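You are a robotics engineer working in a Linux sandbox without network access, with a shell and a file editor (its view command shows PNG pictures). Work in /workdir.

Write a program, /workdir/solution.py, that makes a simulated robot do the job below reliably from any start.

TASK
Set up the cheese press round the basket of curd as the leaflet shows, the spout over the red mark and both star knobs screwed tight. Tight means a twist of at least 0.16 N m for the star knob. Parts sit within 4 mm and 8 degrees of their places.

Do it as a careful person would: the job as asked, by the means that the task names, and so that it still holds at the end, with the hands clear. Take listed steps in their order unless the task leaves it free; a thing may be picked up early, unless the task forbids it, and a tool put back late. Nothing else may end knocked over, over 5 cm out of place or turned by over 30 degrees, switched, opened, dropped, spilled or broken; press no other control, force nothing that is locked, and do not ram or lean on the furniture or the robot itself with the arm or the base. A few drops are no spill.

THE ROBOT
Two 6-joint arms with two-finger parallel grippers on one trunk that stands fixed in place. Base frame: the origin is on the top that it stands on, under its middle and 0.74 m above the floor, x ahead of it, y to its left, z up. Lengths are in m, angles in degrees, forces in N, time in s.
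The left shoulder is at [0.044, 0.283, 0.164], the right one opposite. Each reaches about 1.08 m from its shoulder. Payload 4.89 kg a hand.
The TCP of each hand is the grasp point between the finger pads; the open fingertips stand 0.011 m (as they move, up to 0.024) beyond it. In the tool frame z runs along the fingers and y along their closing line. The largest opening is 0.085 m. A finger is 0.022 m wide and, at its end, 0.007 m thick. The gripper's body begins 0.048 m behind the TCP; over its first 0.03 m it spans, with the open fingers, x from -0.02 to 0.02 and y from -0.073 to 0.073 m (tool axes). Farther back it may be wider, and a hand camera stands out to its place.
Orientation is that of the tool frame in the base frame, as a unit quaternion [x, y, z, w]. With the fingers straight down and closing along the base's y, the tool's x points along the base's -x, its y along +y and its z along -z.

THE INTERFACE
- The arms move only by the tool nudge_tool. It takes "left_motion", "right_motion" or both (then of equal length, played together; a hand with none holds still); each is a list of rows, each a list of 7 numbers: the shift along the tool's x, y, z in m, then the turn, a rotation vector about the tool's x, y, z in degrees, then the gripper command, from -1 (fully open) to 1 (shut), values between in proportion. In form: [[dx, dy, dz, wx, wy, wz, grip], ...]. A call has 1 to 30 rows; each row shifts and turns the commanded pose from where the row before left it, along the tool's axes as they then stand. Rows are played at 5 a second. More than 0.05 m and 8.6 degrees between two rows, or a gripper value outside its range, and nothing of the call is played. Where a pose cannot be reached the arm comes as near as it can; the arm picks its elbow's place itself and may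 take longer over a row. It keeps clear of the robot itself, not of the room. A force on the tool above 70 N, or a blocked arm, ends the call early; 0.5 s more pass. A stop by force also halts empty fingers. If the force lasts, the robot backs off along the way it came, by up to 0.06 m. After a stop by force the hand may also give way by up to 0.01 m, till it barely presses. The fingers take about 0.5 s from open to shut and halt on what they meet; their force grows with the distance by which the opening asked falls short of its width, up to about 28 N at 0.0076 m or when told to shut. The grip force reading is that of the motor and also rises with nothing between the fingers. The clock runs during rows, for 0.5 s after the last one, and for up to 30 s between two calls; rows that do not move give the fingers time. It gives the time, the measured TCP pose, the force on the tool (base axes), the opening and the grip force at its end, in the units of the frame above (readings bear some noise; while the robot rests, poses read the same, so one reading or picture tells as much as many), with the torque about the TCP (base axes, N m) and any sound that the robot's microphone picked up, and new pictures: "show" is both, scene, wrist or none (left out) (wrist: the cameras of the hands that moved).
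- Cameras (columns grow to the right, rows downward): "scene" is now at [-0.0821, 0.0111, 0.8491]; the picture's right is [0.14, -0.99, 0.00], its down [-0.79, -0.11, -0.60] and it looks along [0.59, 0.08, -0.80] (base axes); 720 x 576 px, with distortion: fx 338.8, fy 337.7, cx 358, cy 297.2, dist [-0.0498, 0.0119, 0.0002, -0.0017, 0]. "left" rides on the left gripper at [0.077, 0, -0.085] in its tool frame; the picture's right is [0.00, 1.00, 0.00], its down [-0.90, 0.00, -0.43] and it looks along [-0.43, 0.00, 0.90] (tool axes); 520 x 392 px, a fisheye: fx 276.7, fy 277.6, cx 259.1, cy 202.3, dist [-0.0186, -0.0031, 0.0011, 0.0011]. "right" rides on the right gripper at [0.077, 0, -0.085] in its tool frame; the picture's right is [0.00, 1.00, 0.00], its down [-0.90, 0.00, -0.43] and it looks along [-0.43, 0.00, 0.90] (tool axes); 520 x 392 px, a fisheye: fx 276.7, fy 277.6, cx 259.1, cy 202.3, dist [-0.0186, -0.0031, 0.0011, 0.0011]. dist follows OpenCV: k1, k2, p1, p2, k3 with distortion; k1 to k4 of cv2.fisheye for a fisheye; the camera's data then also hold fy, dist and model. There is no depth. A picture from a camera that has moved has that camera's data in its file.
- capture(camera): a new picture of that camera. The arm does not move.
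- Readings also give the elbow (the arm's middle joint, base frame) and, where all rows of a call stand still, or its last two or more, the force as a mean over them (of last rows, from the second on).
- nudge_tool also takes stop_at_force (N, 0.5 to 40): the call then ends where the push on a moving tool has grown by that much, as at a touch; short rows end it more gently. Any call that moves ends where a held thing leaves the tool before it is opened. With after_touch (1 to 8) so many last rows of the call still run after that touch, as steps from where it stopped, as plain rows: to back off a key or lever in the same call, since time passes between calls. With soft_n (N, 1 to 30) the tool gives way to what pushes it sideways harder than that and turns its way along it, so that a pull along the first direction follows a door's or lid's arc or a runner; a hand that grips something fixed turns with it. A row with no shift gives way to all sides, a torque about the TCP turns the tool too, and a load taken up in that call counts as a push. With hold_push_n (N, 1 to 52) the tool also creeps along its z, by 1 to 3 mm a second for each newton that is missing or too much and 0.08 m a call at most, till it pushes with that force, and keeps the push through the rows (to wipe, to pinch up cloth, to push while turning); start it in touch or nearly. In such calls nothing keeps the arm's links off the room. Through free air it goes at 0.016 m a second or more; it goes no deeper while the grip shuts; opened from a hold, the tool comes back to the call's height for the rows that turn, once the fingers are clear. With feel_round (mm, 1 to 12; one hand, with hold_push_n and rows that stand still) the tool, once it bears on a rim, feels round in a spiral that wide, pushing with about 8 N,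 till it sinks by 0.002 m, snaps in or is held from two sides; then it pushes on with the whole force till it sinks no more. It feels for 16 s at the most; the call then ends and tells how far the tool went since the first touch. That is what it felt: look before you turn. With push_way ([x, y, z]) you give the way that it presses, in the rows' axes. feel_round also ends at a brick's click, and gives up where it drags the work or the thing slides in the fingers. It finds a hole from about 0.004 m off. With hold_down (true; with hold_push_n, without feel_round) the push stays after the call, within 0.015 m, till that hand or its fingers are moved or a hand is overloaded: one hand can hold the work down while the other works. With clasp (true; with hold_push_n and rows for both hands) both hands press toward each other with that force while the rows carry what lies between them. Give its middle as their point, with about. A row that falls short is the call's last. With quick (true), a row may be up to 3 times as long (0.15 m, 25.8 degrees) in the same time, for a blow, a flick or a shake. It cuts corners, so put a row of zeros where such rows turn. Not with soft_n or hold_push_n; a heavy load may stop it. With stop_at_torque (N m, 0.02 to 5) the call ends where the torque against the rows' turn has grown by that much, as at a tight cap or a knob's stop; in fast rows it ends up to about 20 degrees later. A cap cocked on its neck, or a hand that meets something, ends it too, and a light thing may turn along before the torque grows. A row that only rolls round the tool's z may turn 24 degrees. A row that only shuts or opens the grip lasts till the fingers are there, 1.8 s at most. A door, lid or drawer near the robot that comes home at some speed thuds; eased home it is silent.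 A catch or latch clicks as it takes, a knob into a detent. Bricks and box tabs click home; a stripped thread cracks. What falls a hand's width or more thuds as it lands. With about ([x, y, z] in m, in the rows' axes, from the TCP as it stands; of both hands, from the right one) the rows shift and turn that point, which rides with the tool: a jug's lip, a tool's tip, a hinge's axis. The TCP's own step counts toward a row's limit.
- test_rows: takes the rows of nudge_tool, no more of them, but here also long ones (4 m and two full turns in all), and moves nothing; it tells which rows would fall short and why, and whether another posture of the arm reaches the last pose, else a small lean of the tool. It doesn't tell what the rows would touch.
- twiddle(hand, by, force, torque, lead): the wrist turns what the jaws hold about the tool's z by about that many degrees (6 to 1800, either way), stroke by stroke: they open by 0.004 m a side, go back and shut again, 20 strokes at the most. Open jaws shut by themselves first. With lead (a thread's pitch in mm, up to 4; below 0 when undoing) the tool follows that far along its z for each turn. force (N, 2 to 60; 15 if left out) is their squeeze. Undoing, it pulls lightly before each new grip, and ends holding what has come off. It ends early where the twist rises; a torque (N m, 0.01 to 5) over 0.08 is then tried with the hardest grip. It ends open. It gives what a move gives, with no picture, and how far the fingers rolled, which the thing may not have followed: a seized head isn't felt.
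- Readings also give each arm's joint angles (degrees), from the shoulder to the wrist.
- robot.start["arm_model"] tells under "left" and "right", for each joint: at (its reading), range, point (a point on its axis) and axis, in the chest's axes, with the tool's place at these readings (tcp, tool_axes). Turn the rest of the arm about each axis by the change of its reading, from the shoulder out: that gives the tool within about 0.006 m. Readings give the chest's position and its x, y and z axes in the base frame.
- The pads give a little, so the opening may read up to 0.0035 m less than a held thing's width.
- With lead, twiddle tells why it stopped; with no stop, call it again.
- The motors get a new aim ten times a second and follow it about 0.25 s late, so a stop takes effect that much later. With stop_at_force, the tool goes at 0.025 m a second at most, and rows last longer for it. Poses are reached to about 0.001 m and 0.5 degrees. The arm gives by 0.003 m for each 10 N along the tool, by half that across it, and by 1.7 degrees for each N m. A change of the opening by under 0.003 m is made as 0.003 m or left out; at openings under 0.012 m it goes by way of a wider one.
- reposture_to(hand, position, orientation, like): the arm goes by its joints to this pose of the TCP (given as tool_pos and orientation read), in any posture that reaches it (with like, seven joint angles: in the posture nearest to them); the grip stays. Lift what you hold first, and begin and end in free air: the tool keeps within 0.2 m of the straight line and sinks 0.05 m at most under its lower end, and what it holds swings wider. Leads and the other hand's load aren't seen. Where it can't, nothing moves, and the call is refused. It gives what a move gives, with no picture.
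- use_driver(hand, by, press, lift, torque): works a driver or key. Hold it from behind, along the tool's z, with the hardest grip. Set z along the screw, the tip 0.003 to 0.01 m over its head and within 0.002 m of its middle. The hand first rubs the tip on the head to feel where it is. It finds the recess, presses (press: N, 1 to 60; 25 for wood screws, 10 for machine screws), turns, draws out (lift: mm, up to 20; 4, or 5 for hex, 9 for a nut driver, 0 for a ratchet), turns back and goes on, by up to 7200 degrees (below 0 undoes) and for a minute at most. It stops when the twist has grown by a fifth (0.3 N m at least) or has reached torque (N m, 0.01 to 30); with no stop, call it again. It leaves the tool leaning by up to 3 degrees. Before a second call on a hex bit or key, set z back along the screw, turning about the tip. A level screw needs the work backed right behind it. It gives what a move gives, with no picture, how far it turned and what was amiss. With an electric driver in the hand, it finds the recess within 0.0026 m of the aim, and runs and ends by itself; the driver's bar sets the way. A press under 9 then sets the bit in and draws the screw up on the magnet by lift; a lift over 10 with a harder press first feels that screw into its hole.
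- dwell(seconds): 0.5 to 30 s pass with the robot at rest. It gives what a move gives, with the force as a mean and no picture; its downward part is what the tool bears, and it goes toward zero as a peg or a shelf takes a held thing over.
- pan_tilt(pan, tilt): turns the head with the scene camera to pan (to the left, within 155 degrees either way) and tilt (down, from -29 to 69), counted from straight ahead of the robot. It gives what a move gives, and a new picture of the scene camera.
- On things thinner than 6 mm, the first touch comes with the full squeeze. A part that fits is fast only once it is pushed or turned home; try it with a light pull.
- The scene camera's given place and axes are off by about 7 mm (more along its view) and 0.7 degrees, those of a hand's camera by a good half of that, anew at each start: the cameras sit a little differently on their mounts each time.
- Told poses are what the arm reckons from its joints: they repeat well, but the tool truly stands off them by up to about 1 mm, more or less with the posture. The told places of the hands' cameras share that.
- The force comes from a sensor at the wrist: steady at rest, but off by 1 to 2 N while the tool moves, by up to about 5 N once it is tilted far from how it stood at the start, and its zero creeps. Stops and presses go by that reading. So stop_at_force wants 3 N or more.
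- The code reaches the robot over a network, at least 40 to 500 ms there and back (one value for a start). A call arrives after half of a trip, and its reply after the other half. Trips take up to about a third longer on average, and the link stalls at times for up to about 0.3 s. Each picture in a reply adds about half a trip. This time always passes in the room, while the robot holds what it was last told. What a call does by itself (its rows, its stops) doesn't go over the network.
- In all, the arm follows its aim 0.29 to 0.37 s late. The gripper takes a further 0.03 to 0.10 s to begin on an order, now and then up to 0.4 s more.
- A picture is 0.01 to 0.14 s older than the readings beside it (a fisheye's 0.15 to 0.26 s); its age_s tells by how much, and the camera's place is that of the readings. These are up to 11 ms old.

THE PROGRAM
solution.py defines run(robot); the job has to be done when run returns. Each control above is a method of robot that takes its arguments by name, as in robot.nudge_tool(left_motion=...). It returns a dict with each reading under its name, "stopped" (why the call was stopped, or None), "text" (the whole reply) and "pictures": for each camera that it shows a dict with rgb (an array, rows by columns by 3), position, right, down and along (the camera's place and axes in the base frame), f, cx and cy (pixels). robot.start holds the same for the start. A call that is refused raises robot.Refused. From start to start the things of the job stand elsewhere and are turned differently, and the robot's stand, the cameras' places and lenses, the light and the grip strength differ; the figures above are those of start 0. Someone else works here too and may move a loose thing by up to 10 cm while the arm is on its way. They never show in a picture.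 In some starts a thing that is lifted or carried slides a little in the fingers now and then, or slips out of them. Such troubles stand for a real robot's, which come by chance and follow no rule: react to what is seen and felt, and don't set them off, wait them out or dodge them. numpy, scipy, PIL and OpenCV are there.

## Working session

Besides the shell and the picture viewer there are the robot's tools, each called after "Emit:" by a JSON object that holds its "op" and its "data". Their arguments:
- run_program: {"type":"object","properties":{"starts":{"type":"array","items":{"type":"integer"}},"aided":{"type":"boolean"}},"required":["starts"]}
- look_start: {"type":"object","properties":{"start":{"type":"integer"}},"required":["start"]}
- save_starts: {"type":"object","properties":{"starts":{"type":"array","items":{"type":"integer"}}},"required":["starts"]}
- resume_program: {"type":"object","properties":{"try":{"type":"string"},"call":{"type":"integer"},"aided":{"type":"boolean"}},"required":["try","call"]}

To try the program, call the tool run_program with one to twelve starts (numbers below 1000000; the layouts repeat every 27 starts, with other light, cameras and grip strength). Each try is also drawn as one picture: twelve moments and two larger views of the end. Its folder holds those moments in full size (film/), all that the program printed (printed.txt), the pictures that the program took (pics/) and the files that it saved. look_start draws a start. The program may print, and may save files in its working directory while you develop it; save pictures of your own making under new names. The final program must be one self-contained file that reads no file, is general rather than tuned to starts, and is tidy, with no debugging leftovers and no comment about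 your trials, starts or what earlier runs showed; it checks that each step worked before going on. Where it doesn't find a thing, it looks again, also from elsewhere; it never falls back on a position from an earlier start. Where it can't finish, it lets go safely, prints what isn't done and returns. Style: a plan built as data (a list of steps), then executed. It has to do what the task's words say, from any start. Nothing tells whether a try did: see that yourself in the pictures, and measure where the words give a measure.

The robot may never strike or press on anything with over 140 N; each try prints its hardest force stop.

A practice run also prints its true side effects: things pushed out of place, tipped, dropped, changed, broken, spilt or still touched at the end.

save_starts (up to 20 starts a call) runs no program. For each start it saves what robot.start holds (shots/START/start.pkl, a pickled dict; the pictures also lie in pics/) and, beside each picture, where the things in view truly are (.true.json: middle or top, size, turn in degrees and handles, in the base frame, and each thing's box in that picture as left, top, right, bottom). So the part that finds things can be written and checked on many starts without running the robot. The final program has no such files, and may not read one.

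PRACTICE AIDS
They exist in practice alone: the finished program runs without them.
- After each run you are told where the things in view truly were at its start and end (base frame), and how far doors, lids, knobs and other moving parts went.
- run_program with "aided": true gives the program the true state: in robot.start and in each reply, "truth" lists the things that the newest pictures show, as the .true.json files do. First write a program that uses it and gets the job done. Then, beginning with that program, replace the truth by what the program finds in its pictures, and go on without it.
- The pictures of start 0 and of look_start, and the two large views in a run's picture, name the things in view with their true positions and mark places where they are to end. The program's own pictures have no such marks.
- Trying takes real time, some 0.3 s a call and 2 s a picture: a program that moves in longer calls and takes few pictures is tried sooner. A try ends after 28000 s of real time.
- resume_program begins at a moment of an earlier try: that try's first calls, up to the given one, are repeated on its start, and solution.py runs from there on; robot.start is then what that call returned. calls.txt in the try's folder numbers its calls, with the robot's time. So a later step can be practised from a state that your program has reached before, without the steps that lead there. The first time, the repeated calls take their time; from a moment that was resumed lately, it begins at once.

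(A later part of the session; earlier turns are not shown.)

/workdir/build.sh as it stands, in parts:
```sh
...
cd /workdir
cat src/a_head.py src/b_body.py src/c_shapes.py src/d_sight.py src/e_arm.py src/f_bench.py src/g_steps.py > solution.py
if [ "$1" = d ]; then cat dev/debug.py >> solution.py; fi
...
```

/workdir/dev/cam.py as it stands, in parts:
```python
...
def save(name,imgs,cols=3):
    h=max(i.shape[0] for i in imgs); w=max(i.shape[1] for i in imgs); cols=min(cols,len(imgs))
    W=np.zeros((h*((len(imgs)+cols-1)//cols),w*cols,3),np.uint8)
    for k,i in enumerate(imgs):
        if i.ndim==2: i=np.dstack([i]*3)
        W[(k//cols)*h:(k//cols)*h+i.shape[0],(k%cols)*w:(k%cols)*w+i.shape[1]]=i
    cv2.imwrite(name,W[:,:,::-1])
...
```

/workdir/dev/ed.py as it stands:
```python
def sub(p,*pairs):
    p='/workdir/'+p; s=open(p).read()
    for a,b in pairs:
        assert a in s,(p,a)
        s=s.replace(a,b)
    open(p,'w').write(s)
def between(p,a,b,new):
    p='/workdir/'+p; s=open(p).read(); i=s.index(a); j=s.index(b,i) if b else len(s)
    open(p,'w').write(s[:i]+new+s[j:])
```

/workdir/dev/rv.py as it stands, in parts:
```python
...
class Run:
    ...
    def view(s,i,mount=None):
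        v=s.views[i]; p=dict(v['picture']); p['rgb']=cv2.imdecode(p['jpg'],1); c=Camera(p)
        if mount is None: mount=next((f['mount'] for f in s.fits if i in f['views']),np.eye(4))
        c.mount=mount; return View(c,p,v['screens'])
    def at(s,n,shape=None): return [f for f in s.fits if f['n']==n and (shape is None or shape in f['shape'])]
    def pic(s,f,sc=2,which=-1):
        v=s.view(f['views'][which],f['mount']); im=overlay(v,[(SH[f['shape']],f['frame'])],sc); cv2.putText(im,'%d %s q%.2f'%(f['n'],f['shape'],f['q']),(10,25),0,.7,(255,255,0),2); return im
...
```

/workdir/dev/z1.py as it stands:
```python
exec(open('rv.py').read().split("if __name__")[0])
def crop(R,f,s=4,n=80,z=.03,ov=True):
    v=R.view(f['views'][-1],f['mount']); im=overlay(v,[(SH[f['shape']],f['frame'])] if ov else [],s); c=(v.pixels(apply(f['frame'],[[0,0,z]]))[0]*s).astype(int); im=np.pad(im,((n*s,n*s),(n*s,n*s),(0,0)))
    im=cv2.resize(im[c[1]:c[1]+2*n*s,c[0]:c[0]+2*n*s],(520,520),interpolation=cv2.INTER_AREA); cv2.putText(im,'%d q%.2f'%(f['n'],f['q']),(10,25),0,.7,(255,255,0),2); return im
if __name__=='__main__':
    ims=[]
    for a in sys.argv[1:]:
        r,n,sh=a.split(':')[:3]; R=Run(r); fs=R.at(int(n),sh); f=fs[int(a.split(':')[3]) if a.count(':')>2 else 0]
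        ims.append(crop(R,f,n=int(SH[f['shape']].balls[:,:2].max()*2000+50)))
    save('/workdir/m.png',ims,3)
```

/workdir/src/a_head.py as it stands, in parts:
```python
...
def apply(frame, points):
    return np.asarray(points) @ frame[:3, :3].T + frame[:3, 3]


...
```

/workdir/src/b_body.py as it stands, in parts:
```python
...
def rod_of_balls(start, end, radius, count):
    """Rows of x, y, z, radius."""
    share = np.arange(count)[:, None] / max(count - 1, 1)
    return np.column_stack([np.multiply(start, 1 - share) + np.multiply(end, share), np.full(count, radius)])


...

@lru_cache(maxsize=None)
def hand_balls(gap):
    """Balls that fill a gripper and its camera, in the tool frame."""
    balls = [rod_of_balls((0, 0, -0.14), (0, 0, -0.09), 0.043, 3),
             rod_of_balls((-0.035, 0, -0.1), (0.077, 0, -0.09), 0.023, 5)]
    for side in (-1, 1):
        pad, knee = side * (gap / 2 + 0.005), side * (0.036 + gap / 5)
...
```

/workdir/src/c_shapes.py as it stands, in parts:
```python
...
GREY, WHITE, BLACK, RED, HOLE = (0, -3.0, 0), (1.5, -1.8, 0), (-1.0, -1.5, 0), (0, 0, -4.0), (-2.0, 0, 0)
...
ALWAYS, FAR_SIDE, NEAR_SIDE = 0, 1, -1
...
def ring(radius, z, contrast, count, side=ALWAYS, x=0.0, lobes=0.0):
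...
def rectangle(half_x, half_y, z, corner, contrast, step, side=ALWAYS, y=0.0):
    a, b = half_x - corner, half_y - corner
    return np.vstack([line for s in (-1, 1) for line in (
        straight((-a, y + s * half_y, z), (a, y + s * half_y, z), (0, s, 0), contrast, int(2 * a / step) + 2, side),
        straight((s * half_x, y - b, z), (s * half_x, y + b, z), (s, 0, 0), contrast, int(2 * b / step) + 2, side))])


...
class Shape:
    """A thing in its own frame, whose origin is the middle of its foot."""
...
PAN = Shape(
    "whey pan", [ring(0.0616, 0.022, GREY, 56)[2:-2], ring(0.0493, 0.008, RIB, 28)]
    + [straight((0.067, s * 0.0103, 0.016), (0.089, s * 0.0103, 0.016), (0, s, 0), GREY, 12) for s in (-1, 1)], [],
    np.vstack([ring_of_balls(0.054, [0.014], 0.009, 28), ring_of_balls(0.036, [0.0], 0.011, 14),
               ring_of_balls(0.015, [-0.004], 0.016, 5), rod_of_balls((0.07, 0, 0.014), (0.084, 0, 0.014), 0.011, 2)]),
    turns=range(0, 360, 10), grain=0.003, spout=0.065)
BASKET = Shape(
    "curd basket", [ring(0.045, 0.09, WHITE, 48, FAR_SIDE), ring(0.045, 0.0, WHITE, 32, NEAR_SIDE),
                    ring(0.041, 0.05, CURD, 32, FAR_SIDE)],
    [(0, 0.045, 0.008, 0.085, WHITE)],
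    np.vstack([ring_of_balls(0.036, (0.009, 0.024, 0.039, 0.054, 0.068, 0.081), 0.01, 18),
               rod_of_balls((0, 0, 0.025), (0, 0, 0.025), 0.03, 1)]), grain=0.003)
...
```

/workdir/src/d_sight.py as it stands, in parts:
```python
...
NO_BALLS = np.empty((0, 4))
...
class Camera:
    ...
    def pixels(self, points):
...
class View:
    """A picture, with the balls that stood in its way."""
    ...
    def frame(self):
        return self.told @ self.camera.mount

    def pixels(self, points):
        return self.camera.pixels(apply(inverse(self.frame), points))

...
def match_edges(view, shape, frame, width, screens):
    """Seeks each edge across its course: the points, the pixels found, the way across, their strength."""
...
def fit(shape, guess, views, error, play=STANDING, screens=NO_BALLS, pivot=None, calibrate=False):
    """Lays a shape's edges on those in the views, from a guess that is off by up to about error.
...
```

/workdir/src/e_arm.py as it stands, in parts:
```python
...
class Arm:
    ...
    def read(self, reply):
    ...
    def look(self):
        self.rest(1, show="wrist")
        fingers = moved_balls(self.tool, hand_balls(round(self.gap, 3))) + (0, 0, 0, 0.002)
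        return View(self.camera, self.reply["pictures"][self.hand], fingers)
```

View /workdir/m.png

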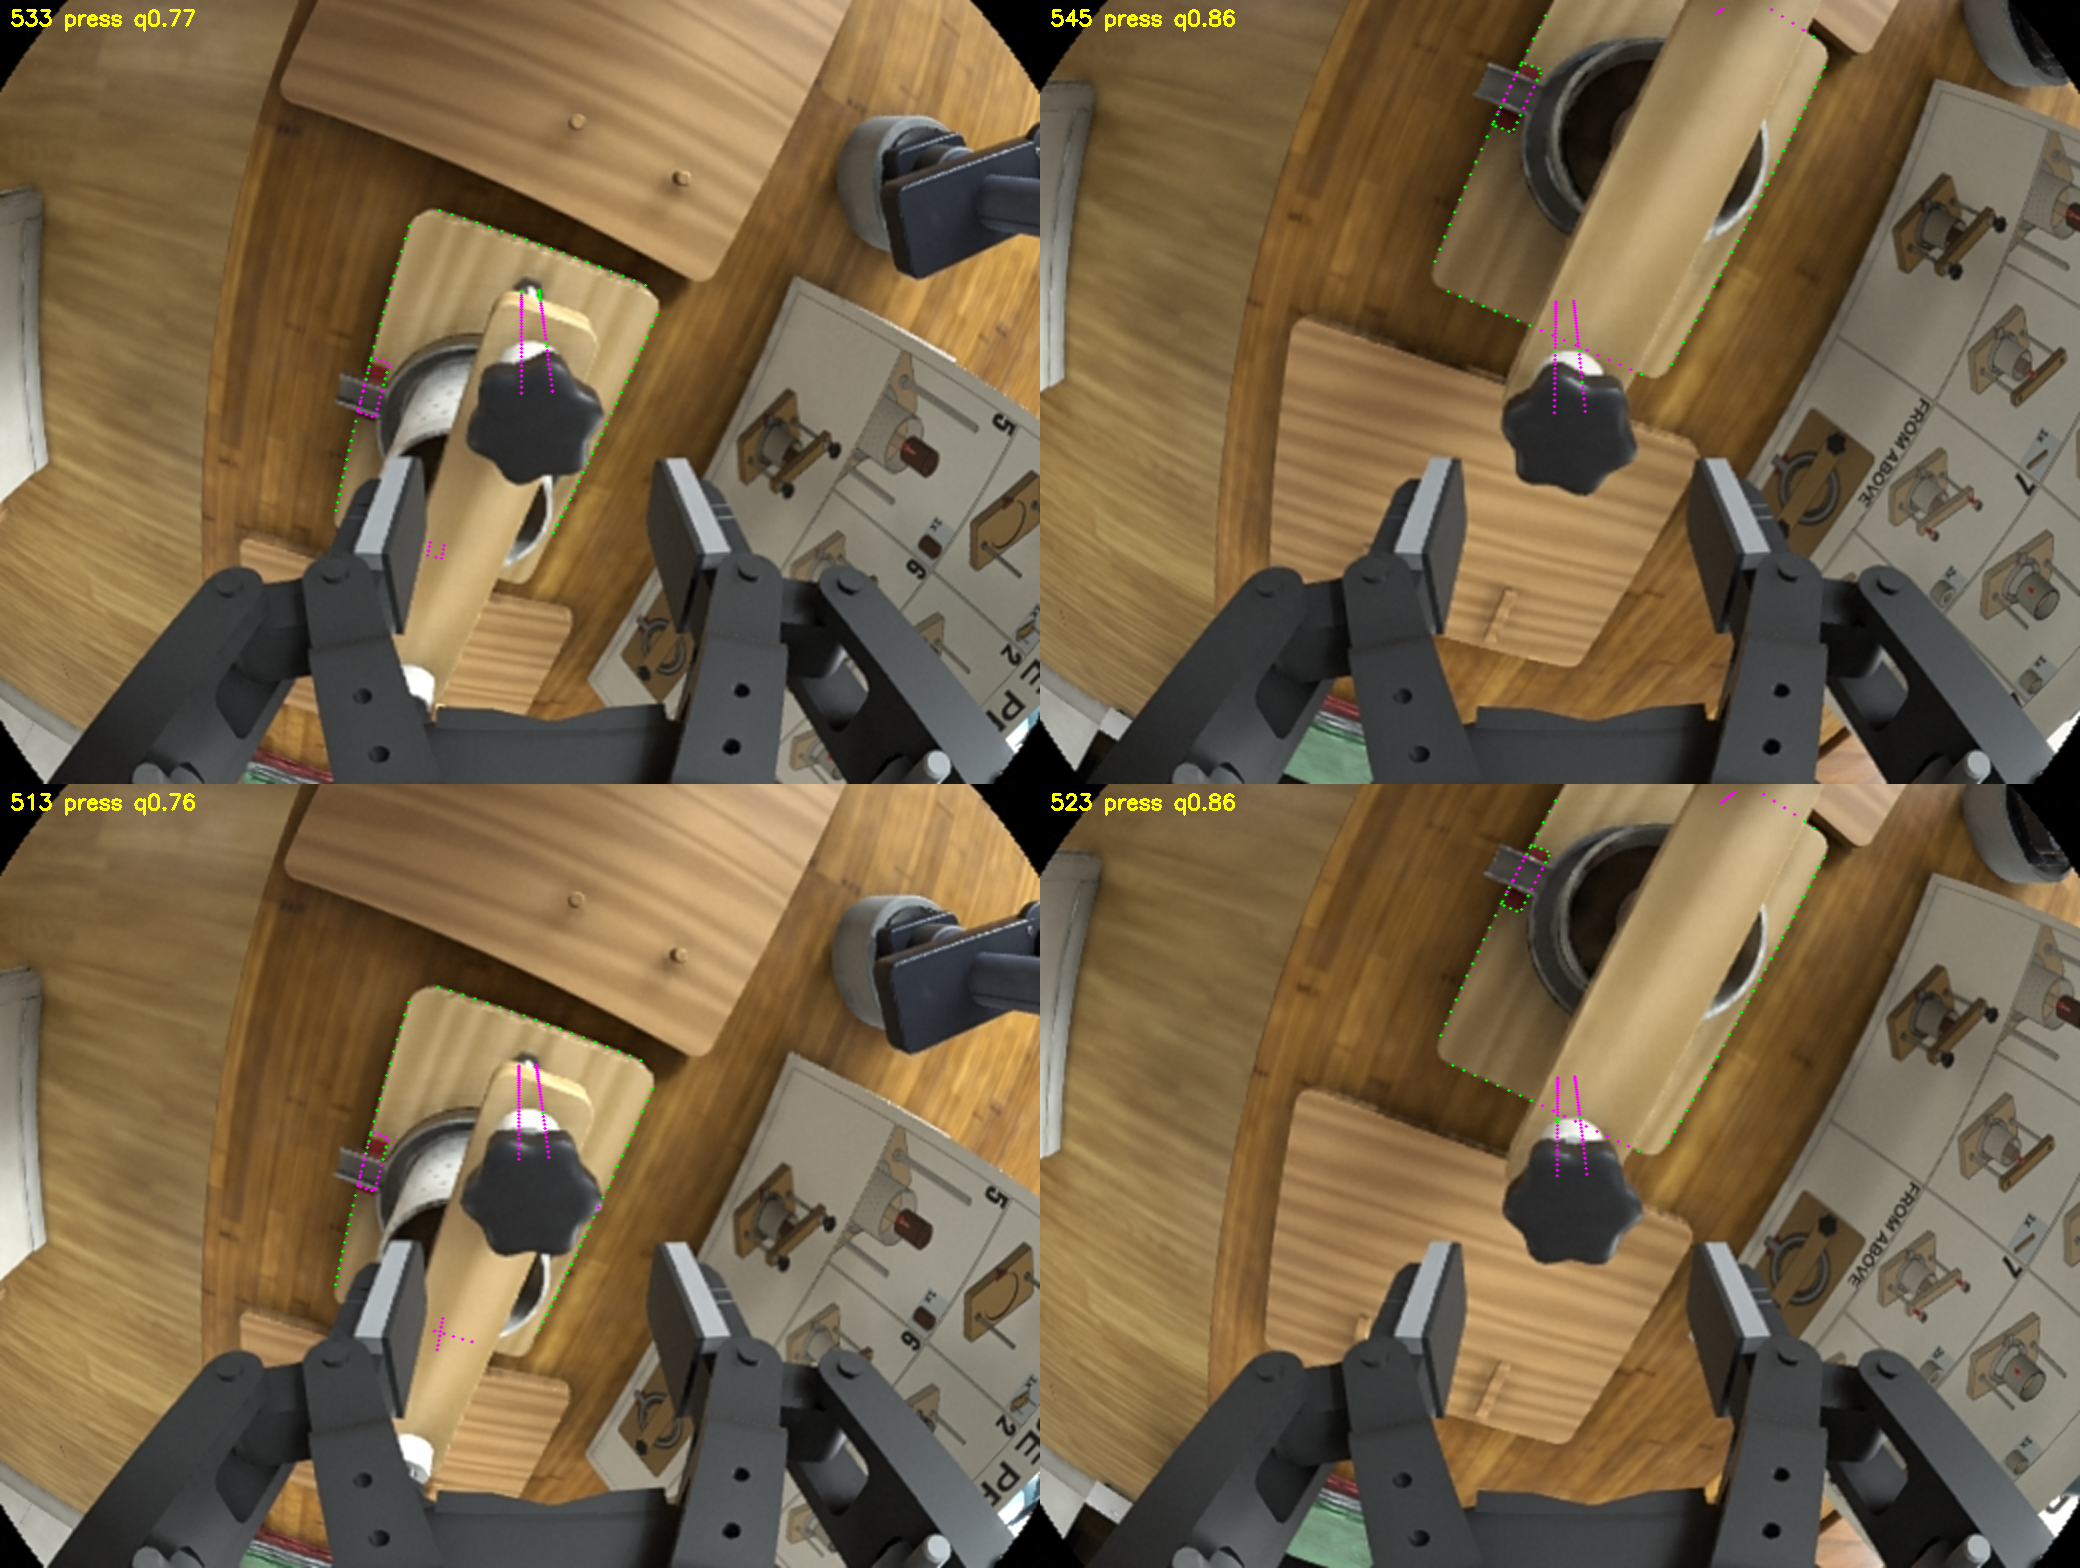

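```bash
cd /workdir/dev && python3 - <<'E'
from ed import *
sub('src/b_body.py',('''@lru_cache(maxsize=None)
def hand_balls(gap):
    """Balls that fill a gripper and its camera, in the tool frame."""
    balls = [rod_of_balls((0, 0, -0.14), (0, 0, -0.09), 0.043, 3),
             rod_of_balls((-0.035, 0, -0.1), (0.077, 0, -0.09), 0.023, 5)]
''','''@lru_cache(maxsize=None)
def hand_balls(gap, camera=True):
    """Balls that fill a gripper and its camera, in the tool frame."""
    balls = [rod_of_balls((0, 0, -0.14), (0, 0, -0.09), 0.043, 3),
             rod_of_balls((-0.035, 0, -0.1), (0.077, 0, -0.09), 0.023, 5 * camera)]
'''))
sub('src/e_arm.py',('hand_balls(round(self.gap, 3))) + (0, 0, 0, 0.002)','hand_balls(round(self.gap, 3), camera=False)) + (0, 0, 0, 0.002)'))
sub('dev/rv.py',("return View(c,p,v['screens'])","s_=v['screens']; return View(c,p,np.delete(s_,range(3,8),0) if len(s_)==len(hand_balls(.05)) else s_)"))
E
cat > z4.py <<'E'
exec(open('rv.py').read().split("if __name__")[0])
def inhand(rn,shape):
    R=Run(rn); o=[]; seen=set()
    for f in R.fits:
        if 'pivot' in f['k'] and f['n'] not in seen and shape in f['shape']: seen.add(f['n']); o.append((R,f))
    return o
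if __name__=='__main__':
    ims=[]
    for rn in sys.argv[2:]:
        for R,f in inhand(rn,sys.argv[1])[:2]: ims.append(cv2.resize(R.pic(f,2),None,fx=.64,fy=.64,interpolation=cv2.INTER_AREA))
    save('/workdir/m.png',ims,3)
E
python3 z4.py bar 21.4 21.1 21.0
```

```text
(no output)
```

View /workdir/m.png

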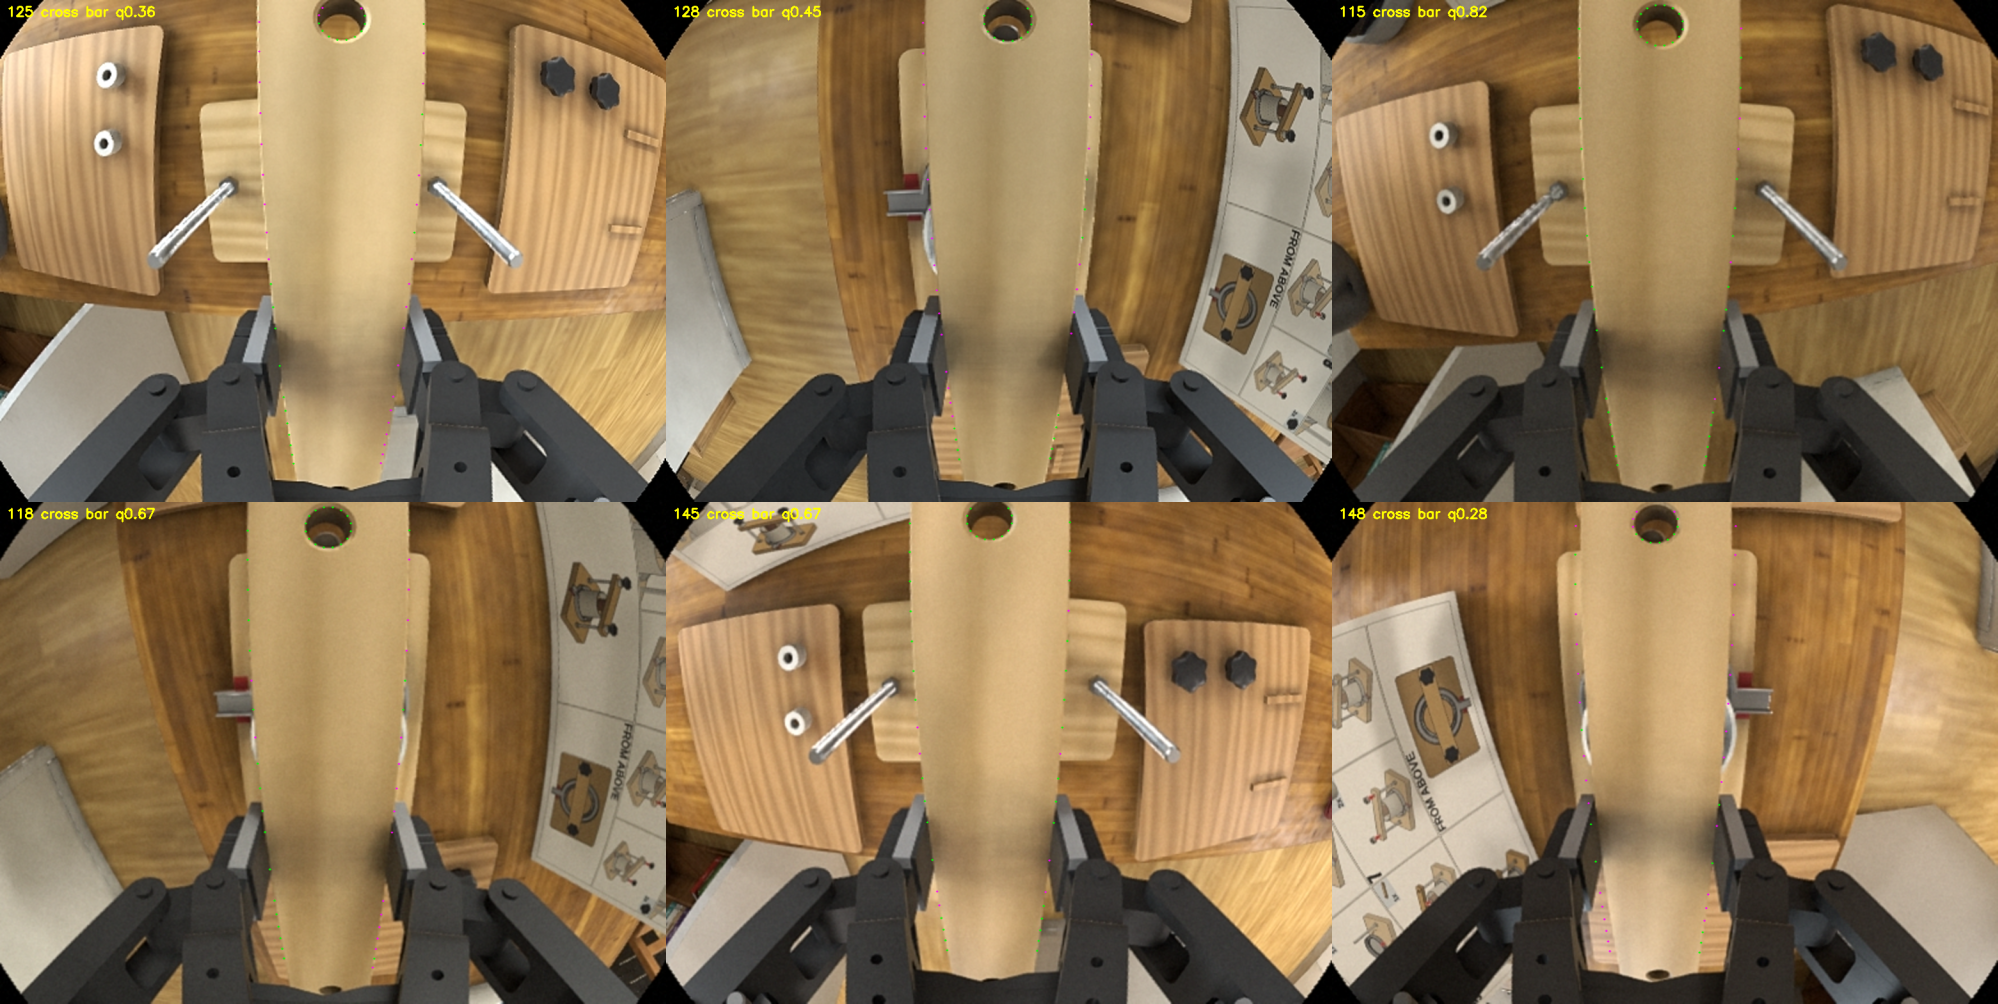

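```bash
cd /workdir/dev && cat > z5.py <<'E'
exec(open('z1.py').read().split("if __name__=='__main__':\n    ims")[0])
R=Run('21.2'); a=crop(R,R.at(167,'disc')[0],n=140); b=crop(R,R.at(167,'disc')[0],n=140,ov=False)
R=Run('21.25'); f=R.at(24,'leaflet')[0]; c=cv2.resize(R.pic(f,1),(650,520))
R=Run('21.0'); f=R.at(592,'leaflet')[0]; d=cv2.resize(R.pic(f,1),(650,520))
cv2.imwrite('/workdir/m.png',np.vstack([np.hstack([a,c]),np.hstack([b,d])])[...,::-1])
E
python3 z5.py
```

```text
(no output)
```

View /workdir/m.png

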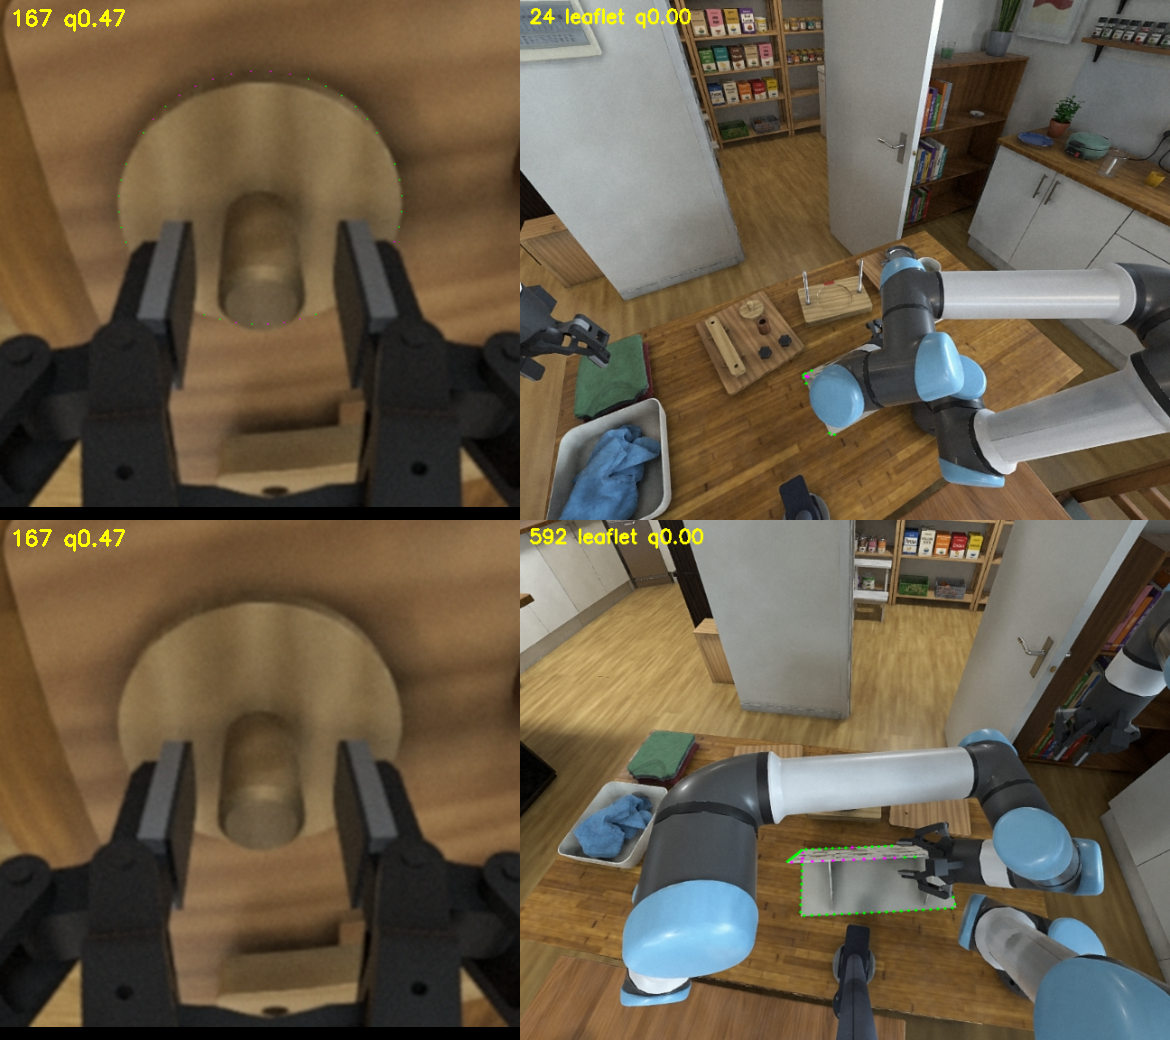

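```bash
cd /workdir/dev && cat > z6.py <<'E'
exec(open('z1.py').read().split("if __name__=='__main__':\n    ims")[0])
def firsts(rn,shape):
    R=Run(rn); o=[]; seen=set(); last=-99
    for f in R.fits:
        if 'pivot' in f['k'] and f['n'] not in seen and shape in f['shape']:
            seen.add(f['n'])
            if f['n']>last+9: o.append((R,f))
            last=f['n']
    return o
if __name__=='__main__':
    ims=[]
    for rn in sys.argv[3:]:
        for R,f in firsts(rn,sys.argv[1])[:2]: ims.append(crop(R,f,n=int(sys.argv[2]),z=.012))
    save('/workdir/m.png',ims[:8],4)
E
python3 z6.py collar 60 21.0 21.1 21.3 21.4
```

```text
(no output)
```

View /workdir/m.png

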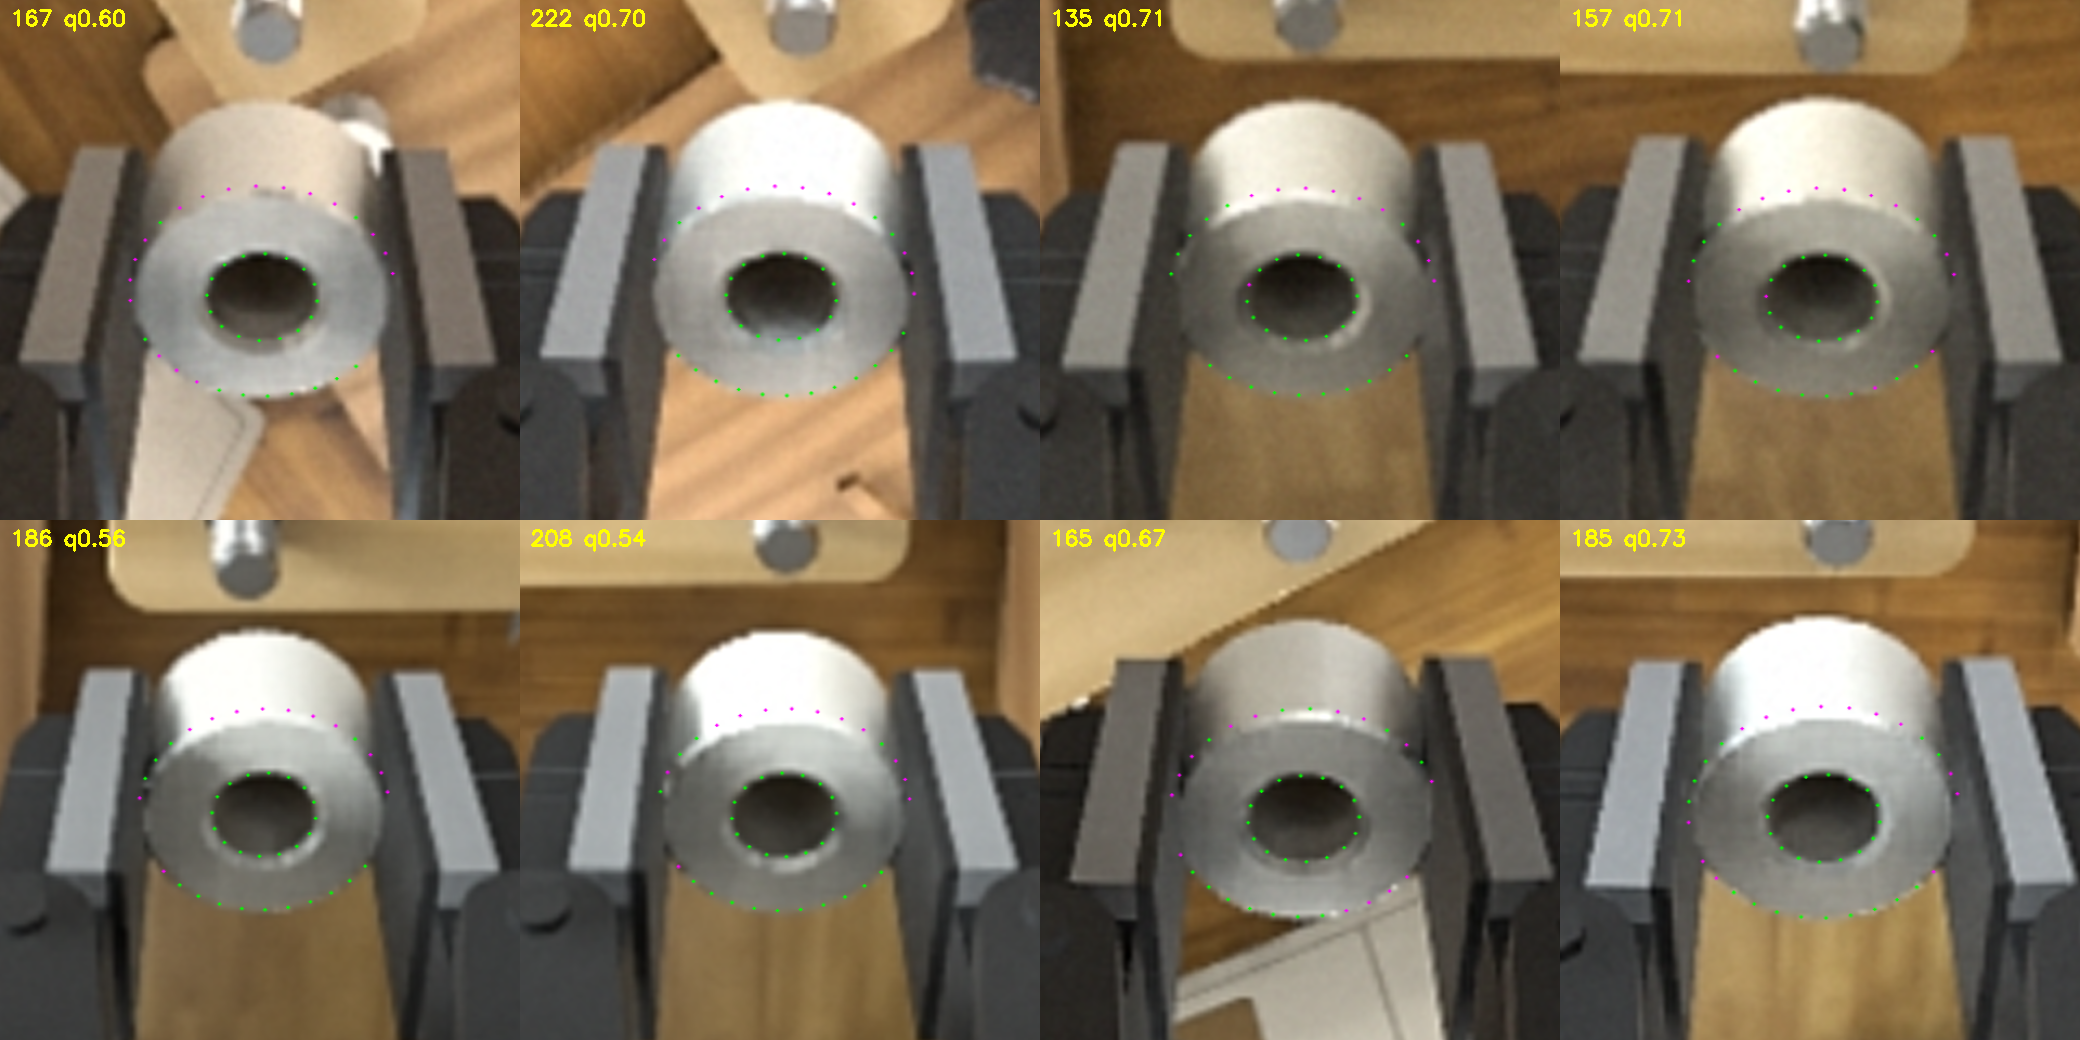

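```bash
cd /workdir/dev && cat > z7.py <<'E'
exec(open('z6.py').read().split("if __name__=='__main__':\n    ims=[]\n    for rn")[0])
RUNS=['20.1','20.9','21.0','21.1','21.2','21.3','21.4']
def closeviews(name):
    o=[]
    for rn in RUNS:
        R=Run(rn); last=-99; seen=set()
        for f in R.fits:
            if name not in f['shape'] or f['n'] in seen or "'" in f['shape']: continue
            if 'pivot' in f['k']:
                seen.add(f['n'])
                if f['n']>last+9: o.append((rn,f['n'],R.view(f['views'][-1],f['mount']),f['guess'],f['k']['pivot'],'hand'))
                last=f['n']
            elif f['error']==.002: o.append((rn,f['n'],R.view(f['views'][-1],f['mount']),f['guess'],f['guess'],'grasp'))
    return o
def groups(name,gs,flanks=[],any_ground=True):
    sh=Shape('x',gs,flanks,NO_BALLS,any_ground=any_ground); res={(k,i):[] for k in('hand','grasp') for i in range(len(gs))}; qs={'hand':[],'grasp':[]}
    for rn,n,v,g,pv,kind in closeviews(name):
        r=fit(sh,g,[v],.002,np.array([.002,.002,.0001,.01,.01,1]),pivot=pv); qs[kind].append(r.quality)
        for i,G in enumerate(gs):
            pts,found,across,st,_=match_edges(v,Shape('x',[G],[],NO_BALLS,any_ground=any_ground),r.frame,3,NO_BALLS)
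            if not len(pts): continue
            P=apply(r.frame,pts); d=np.linalg.norm(P-v.frame[:3,3],axis=1); m=((found-v.pixels(P))*across).sum(1)*d/277*1000
            res[kind,i]+=[(a,b>.2) for a,b in zip(m,st)]
    for kind in qs:
        print(name,kind,'q',np.round(np.percentile(qs[kind],[0,25,50]),2),len(qs[kind]),' | '.join('%d: %.2f±%.2f (%.0f%%)'%(i,np.median(a[a[:,1]>0,0]),np.subtract(*np.percentile(a[a[:,1]>0,0],[75,25]))*.74,100*a[:,1].mean()) for i in range(len(gs)) for a in [np.array(res[kind,i]+[(0,1)])]))
if __name__=='__main__':
  N=GREY
  groups('collar',[ring(.0125,.018,N,32,FAR_SIDE),ring(.0121,.018,N,32,NEAR_SIDE),ring(.0125,0,N,32,NEAR_SIDE),ring(.0054,.018,N,16,FAR_SIDE),ring(.0054,.018,N,16,NEAR_SIDE)])
  groups('knob',[ring(.019,.024,N,48,FAR_SIDE,lobes=.0017),ring(.019,.024,N,48,NEAR_SIDE,lobes=.0017),ring(.019,.012,N,48,NEAR_SIDE,lobes=.0017)])
  groups('disc',[ring(.04,.012,N,48,FAR_SIDE),ring(.0393,.012,N,48,NEAR_SIDE),ring(.0395,.001,N,48,NEAR_SIDE),ring(.0095,.046,N,24,FAR_SIDE)])
  groups('block',[ring(.02,.05,N,32,FAR_SIDE),ring(.0193,.05,N,32,NEAR_SIDE),ring(.0195,0,N,24,NEAR_SIDE),ring(.0106,.05,N,24,FAR_SIDE),ring(.0106,.05,N,24,NEAR_SIDE)])
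  groups('bar',[rectangle(0.118, 0.02, .02, 0.007, N, 0.008, FAR_SIDE),ring(.0056,.02,N,16,x=.095),ring(.0056,.02,N,16,x=-.095)])
  groups('basket',BASKET.rims,BASKET.flanks); groups('basket',BASKET.rims,BASKET.flanks,False)
  groups('pan',PAN.rims,[],False)
E
python3 z7.py
```

```text
collar hand q [0.68 0.72 0.75] 8 0: 0.40±0.18 (90%) | 1: 0.01±0.42 (76%) | 2: -0.04±0.13 (100%) | 3: -0.09±0.10 (100%) | 4: 0.21±0.14 (100%)
collar grasp q [0.61 0.69 0.74] 8 0: 0.30±0.15 (100%) | 1: 0.59±0.46 (72%) | 2: -0.01±0.19 (98%) | 3: -0.14±0.18 (100%) | 4: 0.30±0.17 (100%)
knob hand q [0.33 0.48 0.57] 64 0: -0.06±0.32 (96%) | 1: 0.06±0.44 (95%) | 2: -0.52±0.67 (87%)
knob grasp q [0.6  0.67 0.7 ] 24 0: -0.24±0.11 (100%) | 1: -0.11±0.15 (100%) | 2: -0.94±0.28 (92%)
disc hand q [0.44 0.55 0.57] 6 0: 0.04±0.27 (86%) | 1: 0.70±0.90 (54%) | 2: -0.06±0.17 (86%) | 3: -0.28±0.47 (98%)
disc grasp q [0.47 0.55 0.64] 25 0: -0.12±0.27 (77%) | 1: 0.13±0.29 (95%) | 2: -0.21±0.32 (65%) | 3: 0.08±0.28 (63%)
block hand q [0.4  0.72 0.76] 6 0: 0.17±0.30 (99%) | 1: -0.06±0.58 (88%) | 2: -0.25±0.39 (97%) | 3: -0.12±0.12 (95%) | 4: 0.06±0.21 (100%)
block grasp q [0.65 0.8  0.8 ] 6 0: 0.25±0.20 (99%) | 1: 0.16±0.63 (85%) | 2: -0.33±0.26 (79%) | 3: -0.05±0.08 (100%) | 4: 0.06±0.11 (100%)
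bar hand q [0.38 0.53 0.7 ] 5 0: 0.05±0.32 (80%) | 1: 0.06±0.13 (100%) | 2: 0.03±0.04 (100%)
bar grasp q [0.96 0.98 0.98] 5 0: 0.01±0.08 (98%) | 1: 0.04±0.04 (100%) | 2: 0.01±0.03 (100%)
basket hand q [0.72 0.76 0.87] 7 0: -0.04±0.10 (100%) | 1: -0.23±0.24 (97%) | 2: -0.04±0.34 (52%)
basket grasp q [0.87 0.91 0.94] 8 0: -0.04±0.07 (99%) | 1: -0.21±0.10 (100%) | 2: -0.13±0.14 (70%)
basket hand q [0.65 0.7  0.92] 7 0: -0.04±0.11 (100%) | 1: -0.24±0.22 (96%) | 2: 0.13±0.64 (80%)
basket grasp q [0.87 0.94 0.95] 8 0: -0.03±0.07 (99%) | 1: -0.19±0.10 (100%) | 2: -0.12±0.14 (81%)
pan hand q [0.67 0.69 0.71] 7 0: -0.40±0.52 (95%) | 1: 0.12±0.39 (99%) | 2: 0.01±0.11 (100%) | 3: -0.04±0.15 (100%)
pan grasp q [0.75 0.76 0.77] 8 0: -0.02±0.14 (100%) | 1: 0.32±0.90 (99%) | 2: -0.12±0.07 (99%) | 3: -0.19±0.12 (100%)
```

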